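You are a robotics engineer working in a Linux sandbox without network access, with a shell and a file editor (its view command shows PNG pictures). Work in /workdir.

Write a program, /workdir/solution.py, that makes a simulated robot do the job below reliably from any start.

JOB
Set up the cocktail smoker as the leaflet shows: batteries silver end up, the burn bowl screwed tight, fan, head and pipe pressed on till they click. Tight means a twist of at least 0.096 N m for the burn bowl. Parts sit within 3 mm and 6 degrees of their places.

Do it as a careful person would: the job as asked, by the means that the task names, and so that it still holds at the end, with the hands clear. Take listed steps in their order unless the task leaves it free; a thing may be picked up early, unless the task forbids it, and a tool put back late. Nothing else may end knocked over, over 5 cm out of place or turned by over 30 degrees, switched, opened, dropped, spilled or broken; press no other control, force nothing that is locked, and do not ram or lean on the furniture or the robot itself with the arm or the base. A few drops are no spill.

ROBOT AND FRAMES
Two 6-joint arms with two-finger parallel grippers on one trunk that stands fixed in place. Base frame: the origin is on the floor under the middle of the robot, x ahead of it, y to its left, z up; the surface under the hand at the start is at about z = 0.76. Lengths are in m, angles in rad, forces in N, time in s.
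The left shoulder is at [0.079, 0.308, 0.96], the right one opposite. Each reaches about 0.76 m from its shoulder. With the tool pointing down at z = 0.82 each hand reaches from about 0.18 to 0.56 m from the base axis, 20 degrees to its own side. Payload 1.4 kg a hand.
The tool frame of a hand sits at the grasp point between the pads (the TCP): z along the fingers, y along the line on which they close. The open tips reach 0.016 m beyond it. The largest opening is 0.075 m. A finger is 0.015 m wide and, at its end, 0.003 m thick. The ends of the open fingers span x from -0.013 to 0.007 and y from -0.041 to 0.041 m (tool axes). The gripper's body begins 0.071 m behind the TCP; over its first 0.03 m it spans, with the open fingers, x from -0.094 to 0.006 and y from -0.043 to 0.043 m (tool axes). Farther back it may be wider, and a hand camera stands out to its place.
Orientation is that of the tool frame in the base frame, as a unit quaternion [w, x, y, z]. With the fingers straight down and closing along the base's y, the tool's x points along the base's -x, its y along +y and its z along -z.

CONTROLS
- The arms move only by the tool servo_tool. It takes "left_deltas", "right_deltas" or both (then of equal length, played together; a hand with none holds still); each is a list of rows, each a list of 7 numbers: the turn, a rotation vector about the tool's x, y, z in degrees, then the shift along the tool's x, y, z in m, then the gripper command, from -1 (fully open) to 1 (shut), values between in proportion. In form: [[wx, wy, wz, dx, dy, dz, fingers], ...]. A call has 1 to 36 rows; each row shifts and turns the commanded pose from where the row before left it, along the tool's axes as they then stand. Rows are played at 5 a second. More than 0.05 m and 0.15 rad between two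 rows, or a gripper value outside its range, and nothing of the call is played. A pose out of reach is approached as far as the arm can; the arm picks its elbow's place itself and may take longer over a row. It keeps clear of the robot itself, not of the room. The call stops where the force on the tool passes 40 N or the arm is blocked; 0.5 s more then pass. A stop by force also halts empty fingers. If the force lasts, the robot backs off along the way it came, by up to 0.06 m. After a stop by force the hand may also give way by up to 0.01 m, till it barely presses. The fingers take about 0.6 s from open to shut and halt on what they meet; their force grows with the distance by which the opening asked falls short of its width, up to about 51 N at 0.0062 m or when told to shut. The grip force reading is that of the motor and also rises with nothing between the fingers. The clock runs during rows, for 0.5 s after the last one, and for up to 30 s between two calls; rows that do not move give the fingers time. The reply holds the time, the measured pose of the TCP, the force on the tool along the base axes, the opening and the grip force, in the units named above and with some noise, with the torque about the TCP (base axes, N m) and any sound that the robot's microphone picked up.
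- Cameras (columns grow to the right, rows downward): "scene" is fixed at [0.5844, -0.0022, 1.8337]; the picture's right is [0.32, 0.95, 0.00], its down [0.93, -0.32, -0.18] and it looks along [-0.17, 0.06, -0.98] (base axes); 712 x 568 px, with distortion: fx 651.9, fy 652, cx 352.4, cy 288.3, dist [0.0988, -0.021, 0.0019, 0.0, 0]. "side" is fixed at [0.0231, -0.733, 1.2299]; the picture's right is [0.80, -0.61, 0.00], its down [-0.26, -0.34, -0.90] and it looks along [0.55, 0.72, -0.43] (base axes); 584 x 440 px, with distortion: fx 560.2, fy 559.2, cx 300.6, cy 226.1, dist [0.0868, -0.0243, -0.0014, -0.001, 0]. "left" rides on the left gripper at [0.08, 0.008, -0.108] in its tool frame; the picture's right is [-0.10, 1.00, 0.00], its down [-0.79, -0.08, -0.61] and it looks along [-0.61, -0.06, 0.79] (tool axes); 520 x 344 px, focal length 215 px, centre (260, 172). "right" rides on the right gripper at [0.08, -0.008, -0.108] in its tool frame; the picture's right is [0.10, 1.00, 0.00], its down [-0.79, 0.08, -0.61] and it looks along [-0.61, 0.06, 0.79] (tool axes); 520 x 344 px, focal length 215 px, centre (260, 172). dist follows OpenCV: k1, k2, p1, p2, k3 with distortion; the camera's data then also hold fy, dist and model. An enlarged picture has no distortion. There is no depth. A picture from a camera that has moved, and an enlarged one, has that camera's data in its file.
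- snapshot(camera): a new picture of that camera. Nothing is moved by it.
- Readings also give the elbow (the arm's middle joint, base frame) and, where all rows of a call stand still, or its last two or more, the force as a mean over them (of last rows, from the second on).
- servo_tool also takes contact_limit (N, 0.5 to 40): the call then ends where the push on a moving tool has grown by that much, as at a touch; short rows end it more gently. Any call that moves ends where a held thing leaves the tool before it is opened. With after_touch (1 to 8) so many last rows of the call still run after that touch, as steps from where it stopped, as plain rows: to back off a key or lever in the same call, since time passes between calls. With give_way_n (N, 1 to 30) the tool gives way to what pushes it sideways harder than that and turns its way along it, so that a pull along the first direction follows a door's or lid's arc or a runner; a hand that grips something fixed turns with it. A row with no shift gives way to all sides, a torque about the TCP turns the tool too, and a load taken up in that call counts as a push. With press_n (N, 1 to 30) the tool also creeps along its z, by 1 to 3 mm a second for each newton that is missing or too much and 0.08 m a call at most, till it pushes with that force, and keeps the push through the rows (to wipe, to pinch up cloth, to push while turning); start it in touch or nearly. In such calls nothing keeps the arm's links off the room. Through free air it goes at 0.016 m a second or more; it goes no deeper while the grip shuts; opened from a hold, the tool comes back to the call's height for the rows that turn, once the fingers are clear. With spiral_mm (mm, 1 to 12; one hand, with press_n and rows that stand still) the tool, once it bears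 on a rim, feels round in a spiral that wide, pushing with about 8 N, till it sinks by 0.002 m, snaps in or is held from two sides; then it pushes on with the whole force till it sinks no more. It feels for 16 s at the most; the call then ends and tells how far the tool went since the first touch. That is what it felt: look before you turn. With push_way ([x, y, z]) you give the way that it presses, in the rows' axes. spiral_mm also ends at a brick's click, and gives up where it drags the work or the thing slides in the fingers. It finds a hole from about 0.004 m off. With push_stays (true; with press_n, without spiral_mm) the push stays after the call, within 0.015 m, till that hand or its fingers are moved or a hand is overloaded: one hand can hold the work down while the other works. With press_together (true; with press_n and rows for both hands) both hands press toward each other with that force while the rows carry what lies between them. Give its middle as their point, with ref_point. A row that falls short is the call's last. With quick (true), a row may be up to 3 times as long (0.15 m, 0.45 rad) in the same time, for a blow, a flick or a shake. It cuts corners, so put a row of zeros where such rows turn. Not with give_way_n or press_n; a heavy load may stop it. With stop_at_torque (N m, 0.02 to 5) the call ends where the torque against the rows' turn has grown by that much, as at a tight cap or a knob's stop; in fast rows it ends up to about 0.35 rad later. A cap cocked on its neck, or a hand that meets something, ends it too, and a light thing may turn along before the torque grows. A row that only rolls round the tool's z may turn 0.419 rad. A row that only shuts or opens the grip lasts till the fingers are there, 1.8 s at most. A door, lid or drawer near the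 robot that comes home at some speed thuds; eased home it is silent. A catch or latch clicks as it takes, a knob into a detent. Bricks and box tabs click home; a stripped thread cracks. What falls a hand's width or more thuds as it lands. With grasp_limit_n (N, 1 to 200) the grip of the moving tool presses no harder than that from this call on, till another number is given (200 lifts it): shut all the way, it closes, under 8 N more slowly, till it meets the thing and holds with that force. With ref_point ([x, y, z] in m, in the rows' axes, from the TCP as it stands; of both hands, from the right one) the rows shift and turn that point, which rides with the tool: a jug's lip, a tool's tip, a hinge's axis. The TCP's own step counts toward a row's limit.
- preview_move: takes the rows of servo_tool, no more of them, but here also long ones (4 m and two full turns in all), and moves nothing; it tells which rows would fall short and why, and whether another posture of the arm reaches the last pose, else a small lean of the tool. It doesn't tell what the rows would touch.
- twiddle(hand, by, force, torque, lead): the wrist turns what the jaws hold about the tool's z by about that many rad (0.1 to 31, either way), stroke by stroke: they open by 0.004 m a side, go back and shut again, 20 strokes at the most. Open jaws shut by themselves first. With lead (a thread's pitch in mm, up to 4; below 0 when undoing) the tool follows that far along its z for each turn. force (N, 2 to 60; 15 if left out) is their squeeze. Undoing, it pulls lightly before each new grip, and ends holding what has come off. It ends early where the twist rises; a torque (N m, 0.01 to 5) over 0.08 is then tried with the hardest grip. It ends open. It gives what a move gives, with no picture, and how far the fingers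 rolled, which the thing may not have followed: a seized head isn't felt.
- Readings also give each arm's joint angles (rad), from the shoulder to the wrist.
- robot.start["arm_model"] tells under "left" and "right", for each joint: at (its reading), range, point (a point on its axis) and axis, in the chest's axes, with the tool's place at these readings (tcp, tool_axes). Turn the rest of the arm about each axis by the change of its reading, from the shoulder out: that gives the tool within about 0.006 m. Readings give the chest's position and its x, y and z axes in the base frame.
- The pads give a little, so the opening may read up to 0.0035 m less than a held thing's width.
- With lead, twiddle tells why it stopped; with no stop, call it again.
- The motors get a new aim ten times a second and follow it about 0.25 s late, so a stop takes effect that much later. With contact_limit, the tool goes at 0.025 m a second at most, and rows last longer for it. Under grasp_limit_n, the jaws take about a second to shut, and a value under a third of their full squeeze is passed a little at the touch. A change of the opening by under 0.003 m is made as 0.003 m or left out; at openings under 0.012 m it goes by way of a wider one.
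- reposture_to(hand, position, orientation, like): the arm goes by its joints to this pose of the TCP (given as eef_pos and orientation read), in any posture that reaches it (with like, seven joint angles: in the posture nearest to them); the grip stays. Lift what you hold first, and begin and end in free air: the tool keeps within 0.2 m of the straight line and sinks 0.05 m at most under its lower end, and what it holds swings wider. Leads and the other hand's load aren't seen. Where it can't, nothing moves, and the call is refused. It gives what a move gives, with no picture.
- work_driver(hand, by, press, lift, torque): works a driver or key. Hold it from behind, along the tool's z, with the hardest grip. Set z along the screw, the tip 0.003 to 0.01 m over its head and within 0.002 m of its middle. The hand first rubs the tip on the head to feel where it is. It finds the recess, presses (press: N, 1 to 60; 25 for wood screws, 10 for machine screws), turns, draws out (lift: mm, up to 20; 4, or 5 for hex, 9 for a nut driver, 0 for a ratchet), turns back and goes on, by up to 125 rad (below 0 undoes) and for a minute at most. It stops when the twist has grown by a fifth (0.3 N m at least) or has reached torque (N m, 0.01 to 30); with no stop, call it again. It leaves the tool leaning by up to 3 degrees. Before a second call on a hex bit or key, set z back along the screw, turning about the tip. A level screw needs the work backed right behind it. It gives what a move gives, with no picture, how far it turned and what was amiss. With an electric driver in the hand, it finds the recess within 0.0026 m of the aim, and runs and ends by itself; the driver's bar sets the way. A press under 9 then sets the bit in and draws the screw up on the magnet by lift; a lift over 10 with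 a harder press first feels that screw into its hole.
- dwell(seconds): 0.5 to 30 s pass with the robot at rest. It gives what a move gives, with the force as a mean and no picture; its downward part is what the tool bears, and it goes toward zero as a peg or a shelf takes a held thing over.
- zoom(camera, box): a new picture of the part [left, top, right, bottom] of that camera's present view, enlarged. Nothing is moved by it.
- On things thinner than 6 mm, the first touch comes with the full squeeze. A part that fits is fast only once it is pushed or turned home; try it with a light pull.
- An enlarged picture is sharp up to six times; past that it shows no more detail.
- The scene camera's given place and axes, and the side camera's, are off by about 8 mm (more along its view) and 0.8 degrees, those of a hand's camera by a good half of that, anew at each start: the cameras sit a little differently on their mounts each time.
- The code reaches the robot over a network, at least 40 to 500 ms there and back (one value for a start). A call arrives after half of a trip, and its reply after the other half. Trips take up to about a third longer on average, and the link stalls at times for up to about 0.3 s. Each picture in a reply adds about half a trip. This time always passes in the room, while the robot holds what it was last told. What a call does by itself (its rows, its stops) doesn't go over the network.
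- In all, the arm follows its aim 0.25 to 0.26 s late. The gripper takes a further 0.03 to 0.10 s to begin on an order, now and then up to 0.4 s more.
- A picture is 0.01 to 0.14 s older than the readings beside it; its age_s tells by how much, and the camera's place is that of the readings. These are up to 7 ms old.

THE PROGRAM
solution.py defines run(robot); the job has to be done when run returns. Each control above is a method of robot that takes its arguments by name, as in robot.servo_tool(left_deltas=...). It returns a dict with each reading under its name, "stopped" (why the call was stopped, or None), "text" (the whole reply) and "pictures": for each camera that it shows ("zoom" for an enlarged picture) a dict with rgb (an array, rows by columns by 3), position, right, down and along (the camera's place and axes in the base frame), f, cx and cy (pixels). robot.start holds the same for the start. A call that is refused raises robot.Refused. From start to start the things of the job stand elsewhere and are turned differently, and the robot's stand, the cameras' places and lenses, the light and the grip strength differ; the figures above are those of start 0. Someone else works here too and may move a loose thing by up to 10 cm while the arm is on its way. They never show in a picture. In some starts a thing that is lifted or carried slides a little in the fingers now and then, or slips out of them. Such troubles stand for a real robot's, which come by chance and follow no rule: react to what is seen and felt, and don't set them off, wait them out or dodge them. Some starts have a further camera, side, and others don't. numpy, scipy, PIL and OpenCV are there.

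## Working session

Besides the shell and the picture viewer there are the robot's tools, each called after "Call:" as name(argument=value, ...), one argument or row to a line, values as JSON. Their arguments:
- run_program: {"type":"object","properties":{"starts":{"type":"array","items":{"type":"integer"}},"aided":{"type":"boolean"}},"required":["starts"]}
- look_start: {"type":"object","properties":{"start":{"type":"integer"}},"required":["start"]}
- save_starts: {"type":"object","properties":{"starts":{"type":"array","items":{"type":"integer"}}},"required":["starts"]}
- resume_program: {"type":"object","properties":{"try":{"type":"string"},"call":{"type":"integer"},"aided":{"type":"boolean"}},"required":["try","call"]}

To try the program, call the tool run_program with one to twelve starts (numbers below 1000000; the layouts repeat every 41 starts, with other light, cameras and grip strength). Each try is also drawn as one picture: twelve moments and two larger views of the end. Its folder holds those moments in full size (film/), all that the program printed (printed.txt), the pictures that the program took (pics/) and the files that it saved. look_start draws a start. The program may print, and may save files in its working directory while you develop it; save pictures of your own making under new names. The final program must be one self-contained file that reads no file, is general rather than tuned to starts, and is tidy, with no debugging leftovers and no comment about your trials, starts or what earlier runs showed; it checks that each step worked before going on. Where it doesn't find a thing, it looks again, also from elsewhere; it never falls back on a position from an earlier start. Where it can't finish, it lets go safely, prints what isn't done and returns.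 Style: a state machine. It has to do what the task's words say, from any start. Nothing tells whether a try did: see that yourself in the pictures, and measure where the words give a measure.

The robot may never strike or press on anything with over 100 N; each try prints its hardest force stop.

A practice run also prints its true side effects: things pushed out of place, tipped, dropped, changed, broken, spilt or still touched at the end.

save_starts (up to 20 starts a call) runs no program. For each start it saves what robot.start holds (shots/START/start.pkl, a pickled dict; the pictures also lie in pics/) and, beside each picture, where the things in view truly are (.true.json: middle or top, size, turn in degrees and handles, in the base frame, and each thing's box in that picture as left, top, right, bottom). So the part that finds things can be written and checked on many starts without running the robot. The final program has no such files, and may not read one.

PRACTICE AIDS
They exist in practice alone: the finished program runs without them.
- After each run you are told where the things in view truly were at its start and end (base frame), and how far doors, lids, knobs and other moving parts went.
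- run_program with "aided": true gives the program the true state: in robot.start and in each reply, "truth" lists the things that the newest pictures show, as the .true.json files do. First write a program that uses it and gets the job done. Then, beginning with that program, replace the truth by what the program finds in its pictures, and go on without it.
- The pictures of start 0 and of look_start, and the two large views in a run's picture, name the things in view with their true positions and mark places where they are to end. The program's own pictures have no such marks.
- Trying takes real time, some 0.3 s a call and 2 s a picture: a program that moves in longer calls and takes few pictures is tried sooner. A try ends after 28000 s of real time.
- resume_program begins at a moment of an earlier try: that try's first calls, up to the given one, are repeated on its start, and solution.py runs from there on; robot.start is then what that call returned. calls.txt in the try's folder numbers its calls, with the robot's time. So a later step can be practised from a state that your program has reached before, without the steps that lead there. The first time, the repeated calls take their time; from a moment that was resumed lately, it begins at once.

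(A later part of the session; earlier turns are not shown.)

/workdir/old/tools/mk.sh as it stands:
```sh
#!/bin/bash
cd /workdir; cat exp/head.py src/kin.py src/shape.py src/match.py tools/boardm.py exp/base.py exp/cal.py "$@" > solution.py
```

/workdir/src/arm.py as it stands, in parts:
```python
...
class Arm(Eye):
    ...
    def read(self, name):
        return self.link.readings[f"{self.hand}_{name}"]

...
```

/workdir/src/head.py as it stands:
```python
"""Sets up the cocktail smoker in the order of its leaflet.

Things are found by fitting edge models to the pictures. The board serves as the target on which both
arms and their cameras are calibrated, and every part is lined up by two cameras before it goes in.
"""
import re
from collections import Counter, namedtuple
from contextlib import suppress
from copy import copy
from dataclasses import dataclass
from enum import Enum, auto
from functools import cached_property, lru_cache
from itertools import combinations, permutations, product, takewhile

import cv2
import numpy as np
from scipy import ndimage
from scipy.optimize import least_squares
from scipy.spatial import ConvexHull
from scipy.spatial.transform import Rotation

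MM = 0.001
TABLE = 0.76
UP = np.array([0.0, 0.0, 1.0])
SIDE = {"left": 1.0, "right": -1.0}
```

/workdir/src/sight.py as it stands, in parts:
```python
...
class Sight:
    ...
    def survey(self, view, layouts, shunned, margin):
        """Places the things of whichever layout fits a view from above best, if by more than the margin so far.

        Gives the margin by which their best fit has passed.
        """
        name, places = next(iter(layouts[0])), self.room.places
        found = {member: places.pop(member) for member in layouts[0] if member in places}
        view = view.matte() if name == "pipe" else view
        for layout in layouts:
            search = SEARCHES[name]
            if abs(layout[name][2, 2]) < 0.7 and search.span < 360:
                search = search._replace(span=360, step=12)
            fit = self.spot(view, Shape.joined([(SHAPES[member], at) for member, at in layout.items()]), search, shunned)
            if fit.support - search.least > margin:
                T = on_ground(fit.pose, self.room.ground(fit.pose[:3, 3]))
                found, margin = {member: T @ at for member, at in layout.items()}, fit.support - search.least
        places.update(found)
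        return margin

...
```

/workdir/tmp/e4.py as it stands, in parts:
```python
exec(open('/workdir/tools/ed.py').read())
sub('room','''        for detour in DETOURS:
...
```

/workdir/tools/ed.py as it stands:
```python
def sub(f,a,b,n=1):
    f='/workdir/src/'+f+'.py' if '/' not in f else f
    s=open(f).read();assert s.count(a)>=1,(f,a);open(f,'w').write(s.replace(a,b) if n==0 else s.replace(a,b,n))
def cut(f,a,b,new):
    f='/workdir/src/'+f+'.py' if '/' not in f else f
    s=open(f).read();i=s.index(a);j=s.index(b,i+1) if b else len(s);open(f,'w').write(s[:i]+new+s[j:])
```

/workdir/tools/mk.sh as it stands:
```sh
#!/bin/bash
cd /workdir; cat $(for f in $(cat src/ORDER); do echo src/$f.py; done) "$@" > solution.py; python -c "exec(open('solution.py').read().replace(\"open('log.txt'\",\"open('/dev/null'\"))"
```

View /workdir/tmp/a.png

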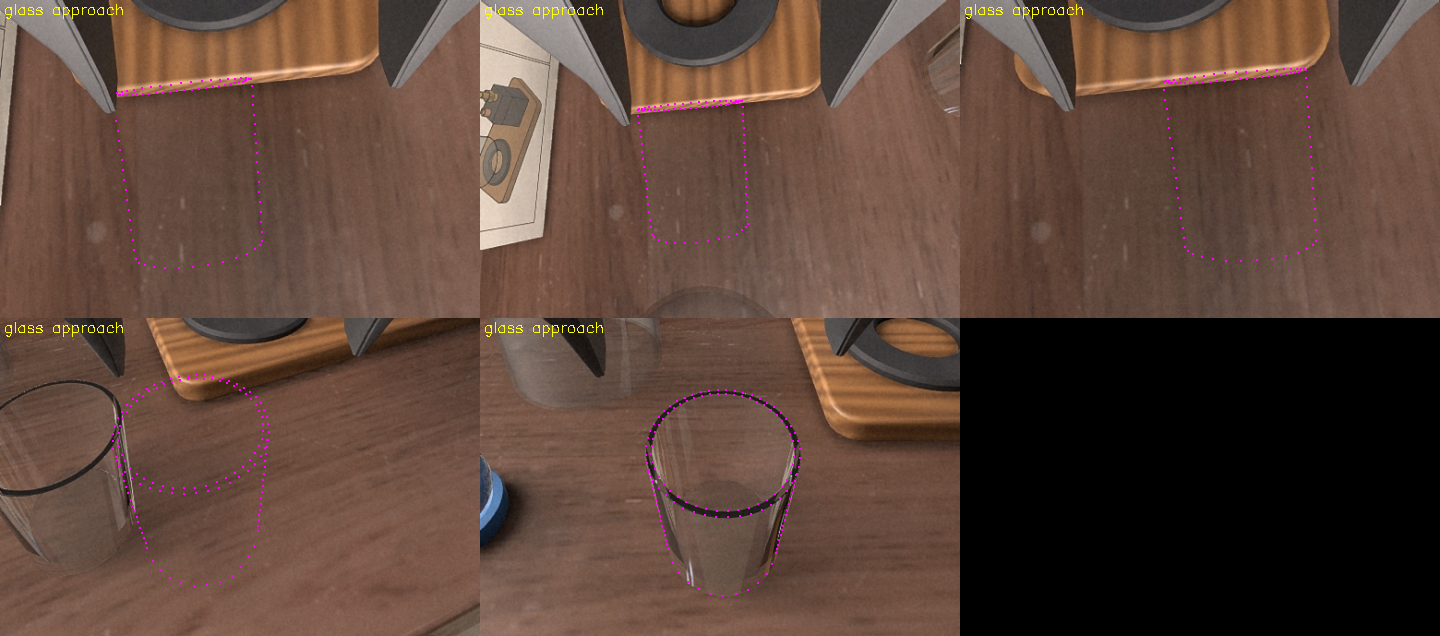

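```bash
cd /workdir && for f in $(grep -l "DROP\|== lost" runs/0[234]*/log.txt); do awk -v f=$f '/^== find/{name=$3 $4; buf=""} /spot Search\(span=360, step=12, grain=(1.2|1.5|2),/{buf=buf" "$6} /^== grasp/{if(buf!=""){print f,name,buf; buf=""}} /^== lost/{buf=""}' $f; done | head -50; grep -h "DROP" runs/*/log.txt | awk '{print $2}' | sort | uniq -c
```

```text
runs/029_start9/log.txt ['firstbattery']  0.72
runs/029_start9/log.txt ['secondbattery']  0.73
runs/029_start9/log.txt ['fan']t  0.58
runs/029_start9/log.txt ['bowl']t  0.64
runs/029_start9/log.txt ['pellet']t  0.99
runs/033_start13/log.txt ['firstbattery']  0.56
runs/038_start18/log.txt ['glass']t  0.40
runs/042_start46/log.txt ['bowl']t  0.72
runs/042_start46/log.txt ['glass']t  0.49 0.40
      1 bowl
      1 dome
      1 fan
      1 first
      1 glass
      1 head
      1 ice
      1 pellet
      1 pipe
      1 second
```

```bash
cd /workdir && python - <<'EOF'
exec(open('tools/ed.py').read())
sub('sight','search = search._replace(span=360, step=12)','search = search._replace(span=360, step=12, least=0.6)')
EOF
tools/mk.sh exp/dev.py; cp -r src old/src_043
df -h /workdir | tail -1
```

```text
/dev/vda        252G   17G   65G  21% /
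```

Call:
run_program(
  starts=[90,91,92,93,94,95,96,97,98,99,100,101],
)

```text
start 90: the program ran to its end; ended at 1195 s after 818 calls; force stops 0; side effects: none; picture: runs/043_start90/film.png
truly, at the start (base frame, m): battery middle [0.531, -0.171, 0.799], turned -61.0 degrees; battery middle [0.556, -0.216, 0.799], turned -61.0 degrees; oak pellet middle [0.581, -0.262, 0.789], turned -61.0 degrees; rocks glass middle [0.427, 0.336, 0.792], turned -85.0 degrees; ice ball middle [0.534, 0.294, 0.783], turned -87.0 degrees; smoke dome middle [0.637, 0.387, 0.825], turned -82.0 degrees; fan wheel middle [0.384, -0.095, 0.767], turned -82.0 degrees; smoker head middle [0.424, -0.236, 0.782], turned -95.0 degrees; burn bowl middle [0.462, -0.314, 0.773], turned -90.0 degrees; smoke pipe middle [0.727, -0.227, 0.815], turned 70.0 degrees; parts holder middle [0.556, -0.216, 0.774], turned -61.0 degrees; smoker board middle [0.524, 0.092, 0.806], turned -86.0 degrees; ice mould middle [0.534, 0.294, 0.765], turned -87.0 degrees; leaflet middle [0.7, 0.101, 0.905], turned -85.0 degrees
truly, at the end (base frame, m): battery middle [0.536, 0.029, 0.829], turned -20.0 degrees; battery middle [0.515, 0.028, 0.829], turned -36.0 degrees; oak pellet middle [0.529, -0.008, 0.89], turned -32.0 degrees; rocks glass middle [0.518, 0.153, 0.812], turned -103.0 degrees; ice ball middle [0.518, 0.152, 0.81], turned -104.0 degrees; smoke dome middle [0.518, 0.153, 0.845], turned -100.0 degrees; fan wheel middle [0.528, -0.003, 0.849], turned -103.0 degrees; smoker head middle [0.527, 0.009, 0.857], turned -86.0 degrees; burn bowl middle [0.528, -0.009, 0.876], turned 132.0 degrees; smoke pipe middle [0.521, 0.093, 0.904], turned -86.0 degrees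; saucer middle [0.27, -0.778, 0.93], turned -176.0 degrees; shot glass middle [0.086, -0.801, 0.95], turned -176.0 degrees
truly, parts that move: top left island unit drawer slides from 0 (shut) to 475 (open) mm: 0 at the start, 0 to 0 on the way, 0 at the end
The smoker is set up.

start 91: the program ran to its end; ended at 1079 s after 715 calls; force stops 0; side effects: none; picture: runs/043_start91/film.png
truly, at the start (base frame, m): battery middle [0.57, -0.206, 0.799], turned -110.0 degrees; battery middle [0.553, -0.255, 0.799], turned -110.0 degrees; oak pellet middle [0.535, -0.304, 0.789], turned -110.0 degrees; rocks glass middle [0.469, 0.262, 0.792], turned -103.0 degrees; ice ball middle [0.472, 0.405, 0.783], turned -60.0 degrees; smoke dome middle [0.624, 0.361, 0.825], turned -103.0 degrees; fan wheel middle [0.493, -0.117, 0.767], turned -100.0 degrees; smoker head middle [0.43, -0.214, 0.782], turned -114.0 degrees; burn bowl middle [0.45, -0.308, 0.773], turned -104.0 degrees; smoke pipe middle [0.698, -0.267, 0.815], turned 102.0 degrees; saucer middle [0.235, -0.785, 0.93], turned -179.0 degrees; smoker board middle [0.536, 0.07, 0.806], turned -89.0 degrees; top left island unit drawer middle [-0.006, -0.716, 0.783], slid to 0.0 (shut 0.0, open 0.475); hibiscus bottle middle [0.545, -0.658, 0.793], turned 4.0 degrees; parts holder middle [0.553, -0.255, 0.774], turned -110.0 degrees
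truly, at the end (base frame, m): battery middle [0.547, 0.007, 0.829], turned -71.0 degrees; battery middle [0.527, 0.006, 0.829], turned -89.0 degrees; oak pellet middle [0.537, -0.031, 0.89], turned -79.0 degrees; rocks glass middle [0.535, 0.131, 0.812], turned -124.0 degrees; ice ball middle [0.536, 0.131, 0.81], turned -91.0 degrees; smoke dome middle [0.535, 0.131, 0.845], turned -126.0 degrees; fan wheel middle [0.537, -0.025, 0.849], turned -68.0 degrees; smoker head middle [0.537, -0.013, 0.857], turned -90.0 degrees; burn bowl middle [0.537, -0.031, 0.876], turned 112.0 degrees; smoke pipe middle [0.536, 0.071, 0.904], turned -89.0 degrees; saucer middle [0.235, -0.785, 0.93], turned -179.0 degrees; ice mould middle [0.472, 0.406, 0.765], turned -60.0 degrees
truly, parts that move: top left island unit drawer slides from 0 (shut) to 475 (open) mm: 0 at the start, 0 to 0 on the way, 0 at the end
The smoker is set up.

start 92: the program ran to its end; ended at 1290 s after 773 calls; force stops 0; side effects: none; picture: runs/043_start92/film.png
truly, at the start (base frame, m): battery middle [0.587, -0.155, 0.799], turned -114.0 degrees; battery middle [0.566, -0.203, 0.799], turned -114.0 degrees; oak pellet middle [0.544, -0.25, 0.789], turned -114.0 degrees; rocks glass middle [0.406, 0.328, 0.792], turned -89.0 degrees; ice ball middle [0.466, 0.441, 0.783], turned -55.0 degrees; smoke dome middle [0.584, 0.395, 0.825], turned -82.0 degrees; fan wheel middle [0.388, -0.136, 0.767], turned -99.0 degrees; smoker head middle [0.422, -0.218, 0.782], turned -125.0 degrees; burn bowl middle [0.395, -0.325, 0.773], turned -86.0 degrees; smoke pipe middle [0.68, -0.227, 0.815], turned 91.0 degrees; saucer middle [0.29, -0.771, 0.93], turned -175.0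 degrees; smoker board middle [0.524, 0.105, 0.806], turned -85.0 degrees; shot glass middle [0.106, -0.798, 0.95], turned -175.0 degrees; top left island unit drawer middle [0.044, -0.721, 0.783], slid to 0.0 (shut 0.0, open 0.475); hibiscus bottle middle [0.589, -0.62, 0.793], turned 8.0 degrees; leaflet middle [0.689, 0.112, 0.905], turned -83.0 degrees
truly, at the end (base frame, m): battery middle [0.539, 0.042, 0.829], turned -95.0 degrees; battery middle [0.518, 0.04, 0.829], turned -96.0 degrees; oak pellet middle [0.531, 0.004, 0.89], turned -78.0 degrees; rocks glass middle [0.518, 0.165, 0.812], turned -105.0 degrees; ice ball middle [0.518, 0.165, 0.81], turned -91.0 degrees; smoke dome middle [0.516, 0.165, 0.845], turned -86.0 degrees; fan wheel middle [0.531, 0.01, 0.849], turned -93.0 degrees; smoker head middle [0.53, 0.022, 0.857], turned -85.0 degrees; burn bowl middle [0.531, 0.004, 0.876], turned 137.0 degrees; smoke pipe middle [0.522, 0.105, 0.905], turned -84.0 degrees; saucer middle [0.29, -0.771, 0.93], turned -175.0 degrees; shot glass middle [0.106, -0.798, 0.95], turned -175.0 degrees; ice mould middle [0.466, 0.441, 0.765], turned -55.0 degrees; top left island unit drawer middle [0.044, -0.721, 0.783], slid to 0.0 (shut 0.0, open 0.475)
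truly, parts that move: top left island unit drawer slides from 0 (shut) to 475 (open) mm: 0 at the start, 0 to 0 on the way, 0 at the end
The smoker is set up.

start 93: the program ran to its end; ended at 1175 s after 708 calls; force stops 0; side effects: none; picture: runs/043_start93/film.png
truly, at the start (base frame, m): battery middle [0.498, -0.197, 0.799], turned -85.0 degrees; battery middle [0.503, -0.249, 0.799], turned -85.0 degrees; oak pellet middle [0.507, -0.3, 0.789], turned -85.0 degrees; rocks glass middle [0.4, 0.227, 0.792], turned -105.0 degrees; ice ball middle [0.483, 0.261, 0.783], turned -110.0 degrees; smoke dome middle [0.62, 0.326, 0.825], turned -109.0 degrees; fan wheel middle [0.364, -0.112, 0.767], turned -121.0 degrees; smoker head middle [0.386, -0.298, 0.782], turned -87.0 degrees; burn bowl middle [0.439, -0.376, 0.773], turned -100.0 degrees; smoke pipe middle [0.616, -0.338, 0.815], turned 77.0 degrees; parts holder middle [0.503, -0.249, 0.774], turned -85.0 degrees; smoker board middle [0.531, 0.011, 0.806], turned -94.0 degrees; ice mould middle [0.483, 0.261, 0.765], turned -110.0 degrees; parts holder middle [0.616, -0.339, 0.791], turned -103.0 degrees; leaflet middle [0.691, -0.007, 0.905], turned -94.0 degrees
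truly, at the end (base frame, m): battery middle [0.537, -0.053, 0.829], turned -54.0 degrees; battery middle [0.517, -0.051, 0.829], turned -71.0 degrees; oak pellet middle [0.526, -0.089, 0.891], turned -62.0 degrees; rocks glass middle [0.535, 0.072, 0.812], turned -129.0 degrees; ice ball middle [0.536, 0.072, 0.81], turned -124.0 degrees; smoke dome middle [0.535, 0.073, 0.845], turned -132.0 degrees; fan wheel middle [0.525, -0.083, 0.849], turned -107.0 degrees; smoker head middle [0.526, -0.071, 0.857], turned -94.0 degrees; burn bowl middle [0.525, -0.089, 0.877], turned 102.0 degrees; smoke pipe middle [0.532, 0.012, 0.905], turned -93.0 degrees; saucer middle [0.158, -0.815, 0.93], turned 176.0 degrees
The smoker is set up.

start 94: the program ran to its end; ended at 1248 s after 765 calls; force stops 0; side effects: none; picture: runs/043_start94/film.png
truly, at the start (base frame, m): battery middle [0.562, -0.133, 0.799], turned -102.0 degrees; battery middle [0.551, -0.184, 0.799], turned -102.0 degrees; oak pellet middle [0.54, -0.235, 0.789], turned -102.0 degrees; rocks glass middle [0.364, 0.281, 0.792], turned -84.0 degrees; ice ball middle [0.359, 0.363, 0.783], turned -51.0 degrees; smoke dome middle [0.534, 0.423, 0.825], turned -93.0 degrees; fan wheel middle [0.423, -0.015, 0.767], turned -70.0 degrees; smoker head middle [0.444, -0.2, 0.782], turned -95.0 degrees; burn bowl middle [0.379, -0.219, 0.773], turned -87.0 degrees; smoke pipe middle [0.726, -0.213, 0.815], turned 83.0 degrees; smoker board middle [0.529, 0.102, 0.806], turned -86.0 degrees; ice mould middle [0.359, 0.363, 0.765], turned -51.0 degrees; parts holder middle [0.551, -0.184, 0.774], turned -102.0 degrees; leaflet middle [0.705, 0.114, 0.905], turned -86.0 degrees
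truly, at the end (base frame, m): battery middle [0.544, 0.039, 0.829], turned -77.0 degrees; battery middle [0.524, 0.038, 0.829], turned -76.0 degrees; oak pellet middle [0.537, 0.001, 0.89], turned -76.0 degrees; rocks glass middle [0.525, 0.163, 0.812], turned -101.0 degrees; ice ball middle [0.524, 0.162, 0.81], turned -77.0 degrees; smoke dome middle [0.525, 0.163, 0.845], turned -109.0 degrees; fan wheel middle [0.536, 0.008, 0.849], turned -38.0 degrees; smoker head middle [0.536, 0.02, 0.857], turned -86.0 degrees; burn bowl middle [0.537, 0.002, 0.876], turned 116.0 degrees; smoke pipe middle [0.529, 0.103, 0.904], turned -86.0 degrees; ice mould middle [0.359, 0.363, 0.765], turned -51.0 degrees; saucer middle [0.273, -0.767, 0.93], turned -176.0 degrees; shot glass middle [0.089, -0.79, 0.95], turned -176.0 degrees; top left island unit drawer middle [0.028, -0.711, 0.783], slid to 0.0 (shut 0.0, open 0.475)
truly, parts that move: top left island unit drawer slides from 0 (shut) to 475 (open) mm: 0 at the start, 0 to 0 on the way, 0 at the end
The smoker is set up.

start 95: the program ran to its end; ended at 1036 s after 705 calls; force stops 0; side effects: none; picture: runs/043_start95/film.png
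truly, at the start (base frame, m): battery middle [0.506, -0.144, 0.799], turned -81.0 degrees; battery middle [0.515, -0.195, 0.799], turned -81.0 degrees; oak pellet middle [0.523, -0.246, 0.789], turned -81.0 degrees; rocks glass middle [0.384, 0.263, 0.792], turned -126.0 degrees; ice ball middle [0.424, 0.427, 0.783], turned -93.0 degrees; smoke dome middle [0.597, 0.393, 0.825], turned -63.0 degrees; fan wheel middle [0.4, -0.117, 0.767], turned -56.0 degrees; smoker head middle [0.428, -0.226, 0.782], turned -97.0 degrees; burn bowl middle [0.412, -0.31, 0.773], turned -98.0 degrees; smoke pipe middle [0.646, -0.247, 0.815], turned 88.0 degrees; smoker board middle [0.524, 0.068, 0.806], turned -89.0 degrees; hibiscus bottle middle [0.528, -0.66, 0.793], turned 4.0 degrees; top left island unit drawer middle [-0.023, -0.715, 0.783], slid to 0.0 (shut 0.0, open 0.475)
truly, at the end (base frame, m): battery middle [0.535, 0.005, 0.829], turned -48.0 degrees; battery middle [0.515, 0.004, 0.829], turned -73.0 degrees; oak pellet middle [0.527, -0.032, 0.89], turned -59.0 degrees; rocks glass middle [0.523, 0.129, 0.812], turned -148.0 degrees; ice ball middle [0.524, 0.13, 0.81], turned -125.0 degrees; smoke dome middle [0.523, 0.129, 0.845], turned -86.0 degrees; fan wheel middle [0.525, -0.027, 0.849], turned -71.0 degrees; smoker head middle [0.525, -0.015, 0.857], turned -89.0 degrees; burn bowl middle [0.526, -0.033, 0.876], turned 120.0 degrees; smoke pipe middle [0.524, 0.069, 0.905], turned -89.0 degrees; saucer middle [0.217, -0.785, 0.93], turned -179.0 degrees; ice mould middle [0.424, 0.427, 0.765], turned -93.0 degrees
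truly, parts that move: top left island unit drawer slides from 0 (shut) to 475 (open) mm: 0 at the start, 0 to 0 on the way, 0 at the end
The smoker is set up.

start 96: the program ran to its end; ended at 945 s after 667 calls; force stops 0; side effects: none; picture: runs/043_start96/film.png
truly, at the start (base frame, m): battery middle [0.525, -0.216, 0.799], turned -94.0 degrees; battery middle [0.522, -0.267, 0.799], turned -94.0 degrees; oak pellet middle [0.518, -0.319, 0.789], turned -94.0 degrees; rocks glass middle [0.418, 0.211, 0.792], turned -120.0 degrees; ice ball middle [0.438, 0.337, 0.783], turned -66.0 degrees; smoke dome middle [0.573, 0.257, 0.825], turned -95.0 degrees; fan wheel middle [0.372, -0.063, 0.767], turned -95.0 degrees; smoker head middle [0.422, -0.288, 0.782], turned -113.0 degrees; burn bowl middle [0.413, -0.377, 0.773], turned -110.0 degrees; smoke pipe middle [0.638, -0.295, 0.815], turned 100.0 degrees; smoker board middle [0.553, 0.034, 0.806], turned -91.0 degrees; top left island unit drawer middle [-0.013, -0.735, 0.783], slid to 0.0 (shut 0.0, open 0.475); ice mould middle [0.438, 0.337, 0.765], turned -66.0 degrees; hibiscus bottle middle [0.539, -0.693, 0.793], turned 2.0 degrees
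truly, at the end (base frame, m): battery middle [0.562, -0.029, 0.829], turned -69.0 degrees; battery middle [0.541, -0.028, 0.829], turned -68.0 degrees; oak pellet middle [0.552, -0.066, 0.89], turned -57.0 degrees; rocks glass middle [0.554, 0.096, 0.812], turned -140.0 degrees; ice ball middle [0.552, 0.097, 0.81], turned -97.0 degrees; smoke dome middle [0.554, 0.096, 0.845], turned -116.0 degrees; fan wheel middle [0.551, -0.06, 0.849], turned -108.0 degrees; smoker head middle [0.551, -0.048, 0.857], turned -91.0 degrees; burn bowl middle [0.551, -0.066, 0.876], turned 115.0 degrees; smoke pipe middle [0.553, 0.036, 0.905], turned -91.0 degrees; saucer middle [0.226, -0.811, 0.93], turned 179.0 degrees; ice mould middle [0.438, 0.337, 0.765], turned -66.0 degrees; shot glass middle [0.04, -0.818, 0.95], turned 179.0 degrees
truly, parts that move: top left island unit drawer slides from 0 (shut) to 475 (open) mm: 0 at the start, 0 to 0 on the way, 0 at the end
The smoker is set up.

start 97: the program ran to its end; ended at 1258 s after 823 calls; force stops 0; side effects: none; picture: runs/043_start97/film.png
truly, at the start (base frame, m): battery middle [0.507, -0.185, 0.799], turned -77.0 degrees; battery middle [0.518, -0.235, 0.799], turned -77.0 degrees; oak pellet middle [0.53, -0.286, 0.789], turned -77.0 degrees; rocks glass middle [0.522, 0.201, 0.792], turned -100.0 degrees; ice ball middle [0.438, 0.371, 0.783], turned -80.0 degrees; smoke dome middle [0.681, 0.311, 0.825], turned -64.0 degrees; fan wheel middle [0.384, -0.09, 0.767], turned -82.0 degrees; smoker head middle [0.362, -0.288, 0.782], turned -126.0 degrees; burn bowl middle [0.351, -0.375, 0.773], turned -115.0 degrees; smoke pipe middle [0.691, -0.336, 0.815], turned 96.0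 degrees; parts holder middle [0.518, -0.235, 0.774], turned -77.0 degrees; smoker board middle [0.518, 0.015, 0.806], turned -94.0 degrees; ice mould middle [0.438, 0.371, 0.765], turned -80.0 degrees; leaflet middle [0.681, -0.005, 0.905], turned -95.0 degrees
truly, at the end (base frame, m): battery middle [0.523, -0.05, 0.829], turned -48.0 degrees; battery middle [0.503, -0.048, 0.829], turned -78.0 degrees; oak pellet middle [0.511, -0.086, 0.891], turned -62.0 degrees; rocks glass middle [0.521, 0.076, 0.812], turned -128.0 degrees; ice ball middle [0.523, 0.076, 0.81], turned -115.0 degrees; smoke dome middle [0.523, 0.076, 0.845], turned -93.0 degrees; fan wheel middle [0.511, -0.08, 0.849], turned -105.0 degrees; smoker head middle [0.512, -0.068, 0.857], turned -94.0 degrees; burn bowl middle [0.511, -0.086, 0.877], turned 128.0 degrees; smoke pipe middle [0.518, 0.016, 0.905], turned -94.0 degrees; ice mould middle [0.438, 0.371, 0.765], turned -80.0 degrees; saucer middle [0.144, -0.811, 0.93], turned 176.0 degrees
The smoker is set up.

start 98: the program ran to its end; ended at 1024 s after 693 calls; force stops 0; side effects: none; picture: runs/043_start98/film.png
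truly, at the start (base frame, m): battery middle [0.499, -0.269, 0.799], turned -89.0 degrees; battery middle [0.5, -0.321, 0.799], turned -89.0 degrees; oak pellet middle [0.501, -0.373, 0.789], turned -89.0 degrees; rocks glass middle [0.529, 0.187, 0.792], turned -112.0 degrees; ice ball middle [0.434, 0.317, 0.783], turned -114.0 degrees; smoke dome middle [0.592, 0.323, 0.825], turned -77.0 degrees; fan wheel middle [0.536, -0.188, 0.767], turned -71.0 degrees; smoker head middle [0.395, -0.277, 0.782], turned -82.0 degrees; burn bowl middle [0.329, -0.349, 0.773], turned -122.0 degrees; smoke pipe middle [0.669, -0.359, 0.815], turned 82.0 degrees; ice mould middle [0.434, 0.317, 0.765], turned -114.0 degrees; parts holder middle [0.5, -0.321, 0.774], turned -89.0 degrees; smoker board middle [0.539, -0.008, 0.806], turned -96.0 degrees; parts holder middle [0.669, -0.359, 0.791], turned -98.0 degrees
truly, at the end (base frame, m): battery middle [0.542, -0.072, 0.829], turned -55.0 degrees; battery middle [0.522, -0.07, 0.829], turned -76.0 degrees; oak pellet middle [0.53, -0.107, 0.891], turned -66.0 degrees; rocks glass middle [0.545, 0.054, 0.812], turned -138.0 degrees; ice ball middle [0.545, 0.054, 0.81], turned -141.0 degrees; smoke dome middle [0.545, 0.054, 0.845], turned -103.0 degrees; smoker head middle [0.531, -0.09, 0.857], turned -96.0 degrees; burn bowl middle [0.529, -0.107, 0.877], turned 122.0 degrees; smoke pipe middle [0.54, -0.006, 0.905], turned -96.0 degrees; saucer middle [0.135, -0.819, 0.93], turned 174.0 degrees; ice mould middle [0.434, 0.317, 0.765], turned -114.0 degrees; parts holder middle [0.499, -0.321, 0.774], turned -88.0 degrees
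The smoker is set up.

start 99: the program ran to its end; ended at 1096 s after 710 calls; force stops 0; side effects: none; picture: runs/043_start99/film.png
truly, at the start (base frame, m): battery middle [0.53, -0.182, 0.799], turned -68.0 degrees; battery middle [0.549, -0.231, 0.799], turned -68.0 degrees; oak pellet middle [0.569, -0.279, 0.789], turned -68.0 degrees; rocks glass middle [0.474, 0.214, 0.792], turned -92.0 degrees; ice ball middle [0.423, 0.319, 0.783], turned -89.0 degrees; smoke dome middle [0.608, 0.31, 0.825], turned -86.0 degrees; fan wheel middle [0.374, -0.101, 0.767], turned -122.0 degrees; smoker head middle [0.423, -0.252, 0.782], turned -89.0 degrees; burn bowl middle [0.389, -0.378, 0.773], turned -82.0 degrees; smoke pipe middle [0.655, -0.318, 0.815], turned 90.0 degrees; smoker board middle [0.548, 0.024, 0.806], turned -91.0 degrees; parts holder middle [0.549, -0.231, 0.774], turned -68.0 degrees; ice mould middle [0.423, 0.319, 0.765], turned -89.0 degrees; parts holder middle [0.655, -0.319, 0.791], turned -90.0 degrees
truly, at the end (base frame, m): battery middle [0.557, -0.039, 0.829], turned -51.0 degrees; battery middle [0.536, -0.039, 0.829], turned -71.0 degrees; oak pellet middle [0.546, -0.076, 0.891], turned -36.0 degrees; rocks glass middle [0.55, 0.086, 0.812], turned -112.0 degrees; ice ball middle [0.549, 0.085, 0.81], turned -110.0 degrees; smoke dome middle [0.549, 0.086, 0.845], turned -107.0 degrees; fan wheel middle [0.545, -0.07, 0.849], turned -146.0 degrees; smoker head middle [0.546, -0.058, 0.857], turned -91.0 degrees; burn bowl middle [0.546, -0.076, 0.877], turned 142.0 degrees; smoke pipe middle [0.548, 0.025, 0.905], turned -91.0 degrees; ice mould middle [0.423, 0.319, 0.765], turned -89.0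 degrees; saucer middle [0.212, -0.818, 0.93], turned 179.0 degrees
The smoker is set up.

start 100: the program ran to its end; ended at 1364 s after 724 calls; force stops 0; side effects: none; picture: runs/043_start100/film.png
truly, at the start (base frame, m): battery middle [0.528, -0.202, 0.799], turned -91.0 degrees; battery middle [0.527, -0.254, 0.799], turned -91.0 degrees; oak pellet middle [0.526, -0.306, 0.789], turned -91.0 degrees; rocks glass middle [0.425, 0.272, 0.792], turned -69.0 degrees; ice ball middle [0.538, 0.237, 0.783], turned -54.0 degrees; smoke dome middle [0.584, 0.362, 0.825], turned -83.0 degrees; fan wheel middle [0.451, -0.134, 0.767], turned -103.0 degrees; smoker head middle [0.438, -0.286, 0.782], turned -120.0 degrees; burn bowl middle [0.352, -0.275, 0.773], turned -99.0 degrees; smoke pipe middle [0.627, -0.298, 0.815], turned 80.0 degrees; parts holder middle [0.527, -0.254, 0.774], turned -91.0 degrees; smoker board middle [0.521, 0.042, 0.806], turned -89.0 degrees; parts holder middle [0.627, -0.298, 0.791], turned -100.0 degrees; ice mould middle [0.538, 0.237, 0.765], turned -54.0 degrees; leaflet middle [0.699, 0.048, 0.905], turned -88.0 degrees
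truly, at the end (base frame, m): battery middle [0.533, -0.02, 0.829], turned -48.0 degrees; battery middle [0.512, -0.021, 0.829], turned -69.0 degrees; oak pellet middle [0.523, -0.057, 0.89], turned -58.0 degrees; rocks glass middle [0.519, 0.104, 0.812], turned -88.0 degrees; ice ball middle [0.52, 0.104, 0.81], turned -62.0 degrees; smoke dome middle [0.519, 0.104, 0.845], turned -100.0 degrees; fan wheel middle [0.523, -0.052, 0.849], turned -107.0 degrees; smoker head middle [0.523, -0.04, 0.857], turned -89.0 degrees; burn bowl middle [0.523, -0.058, 0.876], turned 105.0 degrees; smoke pipe middle [0.521, 0.044, 0.904], turned -88.0 degrees; saucer middle [0.225, -0.814, 0.93], turned -179.0 degrees; shot glass middle [0.04, -0.828, 0.95], turned -179.0 degrees
The smoker is set up.

start 101: the program ran to its end; ended at 1095 s after 722 calls; force stops 0; side effects: none; picture: runs/043_start101/film.png
truly, at the start (base frame, m): battery middle [0.489, -0.209, 0.799], turned -73.0 degrees; battery middle [0.504, -0.259, 0.799], turned -73.0 degrees; oak pellet middle [0.519, -0.309, 0.789], turned -73.0 degrees; rocks glass middle [0.451, 0.246, 0.792], turned -103.0 degrees; ice ball middle [0.518, 0.334, 0.783], turned -118.0 degrees; smoke dome middle [0.673, 0.28, 0.825], turned -91.0 degrees; fan wheel middle [0.359, -0.171, 0.767], turned -83.0 degrees; smoker head middle [0.379, -0.321, 0.782], turned -101.0 degrees; burn bowl middle [0.325, -0.262, 0.773], turned -92.0 degrees; smoke pipe middle [0.63, -0.367, 0.815], turned 73.0 degrees; parts holder middle [0.504, -0.259, 0.774], turned -73.0 degrees; smoker board middle [0.52, -0.014, 0.806], turned -97.0 degrees; parts holder middle [0.63, -0.368, 0.791], turned -107.0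 degrees; leaflet middle [0.68, -0.047, 0.905], turned -98.0 degrees; ice mould middle [0.518, 0.334, 0.765], turned -118.0 degrees
truly, at the end (base frame, m): battery middle [0.523, -0.077, 0.829], turned -56.0 degrees; battery middle [0.503, -0.075, 0.829], turned -77.0 degrees; oak pellet middle [0.509, -0.113, 0.89], turned -45.0 degrees; rocks glass middle [0.527, 0.048, 0.812], turned -131.0 degrees; ice ball middle [0.529, 0.048, 0.81], turned -146.0 degrees; smoke dome middle [0.527, 0.048, 0.845], turned -118.0 degrees; fan wheel middle [0.509, -0.107, 0.849], turned -35.0 degrees; smoker head middle [0.511, -0.095, 0.857], turned -97.0 degrees; burn bowl middle [0.509, -0.113, 0.876], turned 66.0 degrees; smoke pipe middle [0.52, -0.012, 0.905], turned -96.0 degrees; saucer middle [0.11, -0.822, 0.93], turned 173.0 degrees
The smoker is set up.
```

```bash
cd /workdir && ls && cat tools/mk.sh && wc -l src/* && python tools/sum.py 043_start90 043_start91 2>&1 | head -80
```

```text
exp
old
pics
runs
shots
solution.py
src
start0
tmp
tools
#!/bin/bash
cd /workdir; cat $(for f in $(cat src/ORDER); do echo src/$f.py; done) "$@" > solution.py; python -c "exec(open('solution.py').read().replace(\"open('log.txt'\",\"open('/dev/null'\"))"
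     1 src/ORDER
   201 src/arm.py
    97 src/geom.py
    25 src/head.py
   629 src/job.py
    65 src/kin.py
   188 src/match.py
   191 src/plan.py
   118 src/room.py
   215 src/shape.py
   270 src/sight.py
   243 src/things.py
  2243 total
# 043_start90
  'first battery' t0 FIND@0 calibrate FIND@64 a@93 (right 5.3 (8 35) (43 35))  0.77 0.82 g c align x3 0.81/2(-0.4 -0.4 40.5) i p r check 0.74/2(0.2 -0.2 -0.2)
  'second battery' t202 a@147 (right 5.6 (8 35) (33 35))  0.83 0.84 g c align unsettled x4 0.80/2(0.3 0.6 40.2) i p r check 0.73/2(-0.1 -0.3 -0.3)
  'fan' t282 a@211 (right 4.3 (45 30) (23 30))  0.87 0.85 g c align x2 0.64/2(0.1 0.4 17.9) i 0.67/2(-0.3 1.4 8.2) align x3 0.64/2(-0.2 -0.2 17.4) i 0.67/2(-1.5 1.3 8.5) align x3 0.63/2(-0.5 -1.0 15.5) i p !['heard: snap'] r check 0.81/2(-0.1 -0.3 -1.1)
  'head' t390 a@318 (right 4.9 (15 35) (23 35))  0.88 0.88 0.91 g c align x4 0.69/2(0.3 0.2 11.4) i 0.65/2(0.2 0.3 4.9) p !['heard: snap'] r check 0.71/2(0.2 0.0 -0.3)
  'bowl' t475 a@390 (right 3.3 (-10 30) (33 30))  0.87 0.83 g c align x3 0.72/2(0.1 0.2 16.0) i thread 0.67/2(0.0 1.3 3.2) ssss T ssssss T T T r check 0.61/2(0.3 -0.0 0.3)
  'pellet' t726 a@507 (right 4.7 (8 35) (33 35))  0.90 0.88 g c align x3 0.82/2(0.7 0.0 20.9) i p r check 0.81/2(-0.3 0.6 0.6)
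  'glass' t784 a@556 (left 1.8 (0 15) (-18 15))  0.88 0.87 g c align x4 0.68/2(-0.4 -0.9 11.6) i r check 0.68/2(0.2 -0.7 -0.4)
  'ice' t871 a@618 (left 2.2 (0 15) (-18 15))  0.89 0.94 g c align x2 0.87/2(0.7 -1.0 5.2) i r check 0.70/2(1.4 -0.3 -38.9)
  'dome' t928 a@662 (left 3.8 (0 40) (-18 40))  0.85 0.80 g c align x3 0.66/2(-0.5 0.8 14.6) i r check 0.74/2(-1.8 -0.9 0.1)
  'pipe' t986 a@709 (right 14.5 (37 57) (3 40)) (relay ([19.   -3.21 79.33]) (-93 49)) 0.75 0.73 0.80 g a@724 (right 18.8 (-5 71) (3 40)) (relay ([19.   -3.21 79.33]) (-93 49)) 0.88 0.83 g hand_over 0.85 0.84 c align x5 0.74/2(-0.6 0.8 25.4) i p !['heard: snap'] r check 0.74/2(-0.7 1.4 -0.6)
   t1184 FINISH@816 B:
# 043_start91
  'first battery' t0 FIND@0 calibrate FIND@64 a@83 (right 5.3 (-1 35) (40 35))  0.78 0.86 g c align x2 0.83/2(0.1 -0.2 40.9) i p r check 0.74/2(0.6 -0.1 -0.3)
  'second battery' t172 a@128 (right 5.2 (-1 30) (19 30))  0.81 0.83 g c align x3 0.83/2(-0.4 0.7 40.4) i p r check 0.77/2(0.3 0.1 -0.3)
  'fan' t236 a@180 (right 4.2 (27 30) (59 30))  0.90 0.84 g c align x2 0.73/2(-0.5 0.5 17.6) i p !['heard: snap'] r check 0.66/2(-0.3 0.1 -1.0)
  'head' t301 a@228 (right 4.9 (15 35) (40 35))  0.89 0.89 0.90 g c align x4 0.61/2(0.3 -0.8 11.9) i p r check 0.65/2(0.2 -0.1 2.6) POKE@299 !['heard: snap'] check 0.76/2(0.2 0.0 -1.3)
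  'bowl' t421 a@320 (right 2.9 (-10 30) (29 30))  0.89 0.84 g c align x3 0.73/2(0.4 0.0 16.1) i thread 0.76/2(0.3 0.1 3.0) sssssssss T T T r check 0.72/2(-0.1 -0.2 -0.1)
  'pellet' t656 a@431 (right 4.2 (-1 30) (30 30))  0.88 0.89 g c align x3 0.85/2(-0.4 -0.6 20.1) i p r check 0.84/2(-0.1 -0.7 -0.1)
  'glass' t725 a@484 (left 2.2 (-0 20) (-21 20))  0.90 0.88 g c align x2 0.71/2(-0.2 -0.3 13.0) i r check 0.73/2(0.1 -0.8 -0.3)
  'ice' t779 a@526 (left 2.6 (10 20) (-20 20))  0.91 0.93 g c align x2 0.85/2(-1.1 0.6 5.9) i r check 0.70/2(-0.0 1.9 -38.9)
  'dome' t832 a@568 (left 3.3 (-0 35) (-20 35))  0.87 0.80 g c LOST@579 FIND@580 a@591 (left 2.9 (0 30) (-20 30))  0.83 0.77 g c align unsettled x3 0.68/2(0.9 0.2 14.0) i r check 0.70/2(-0.4 0.8 0.6)
  'pipe' t944 a@645 (right 11.0 (-6 61) (-0 40)) (relay ([19.   -3.21 79.33]) (-60 70)) 0.81 0.81 0.89 g hand_over 0.83 0.80 c align x2 0.77/2(0.5 -0.1 24.8) i p !['heard: snap'] r check 0.75/2(-0.4 0.9 -0.1)
   t1066 FINISH@713 B:
```

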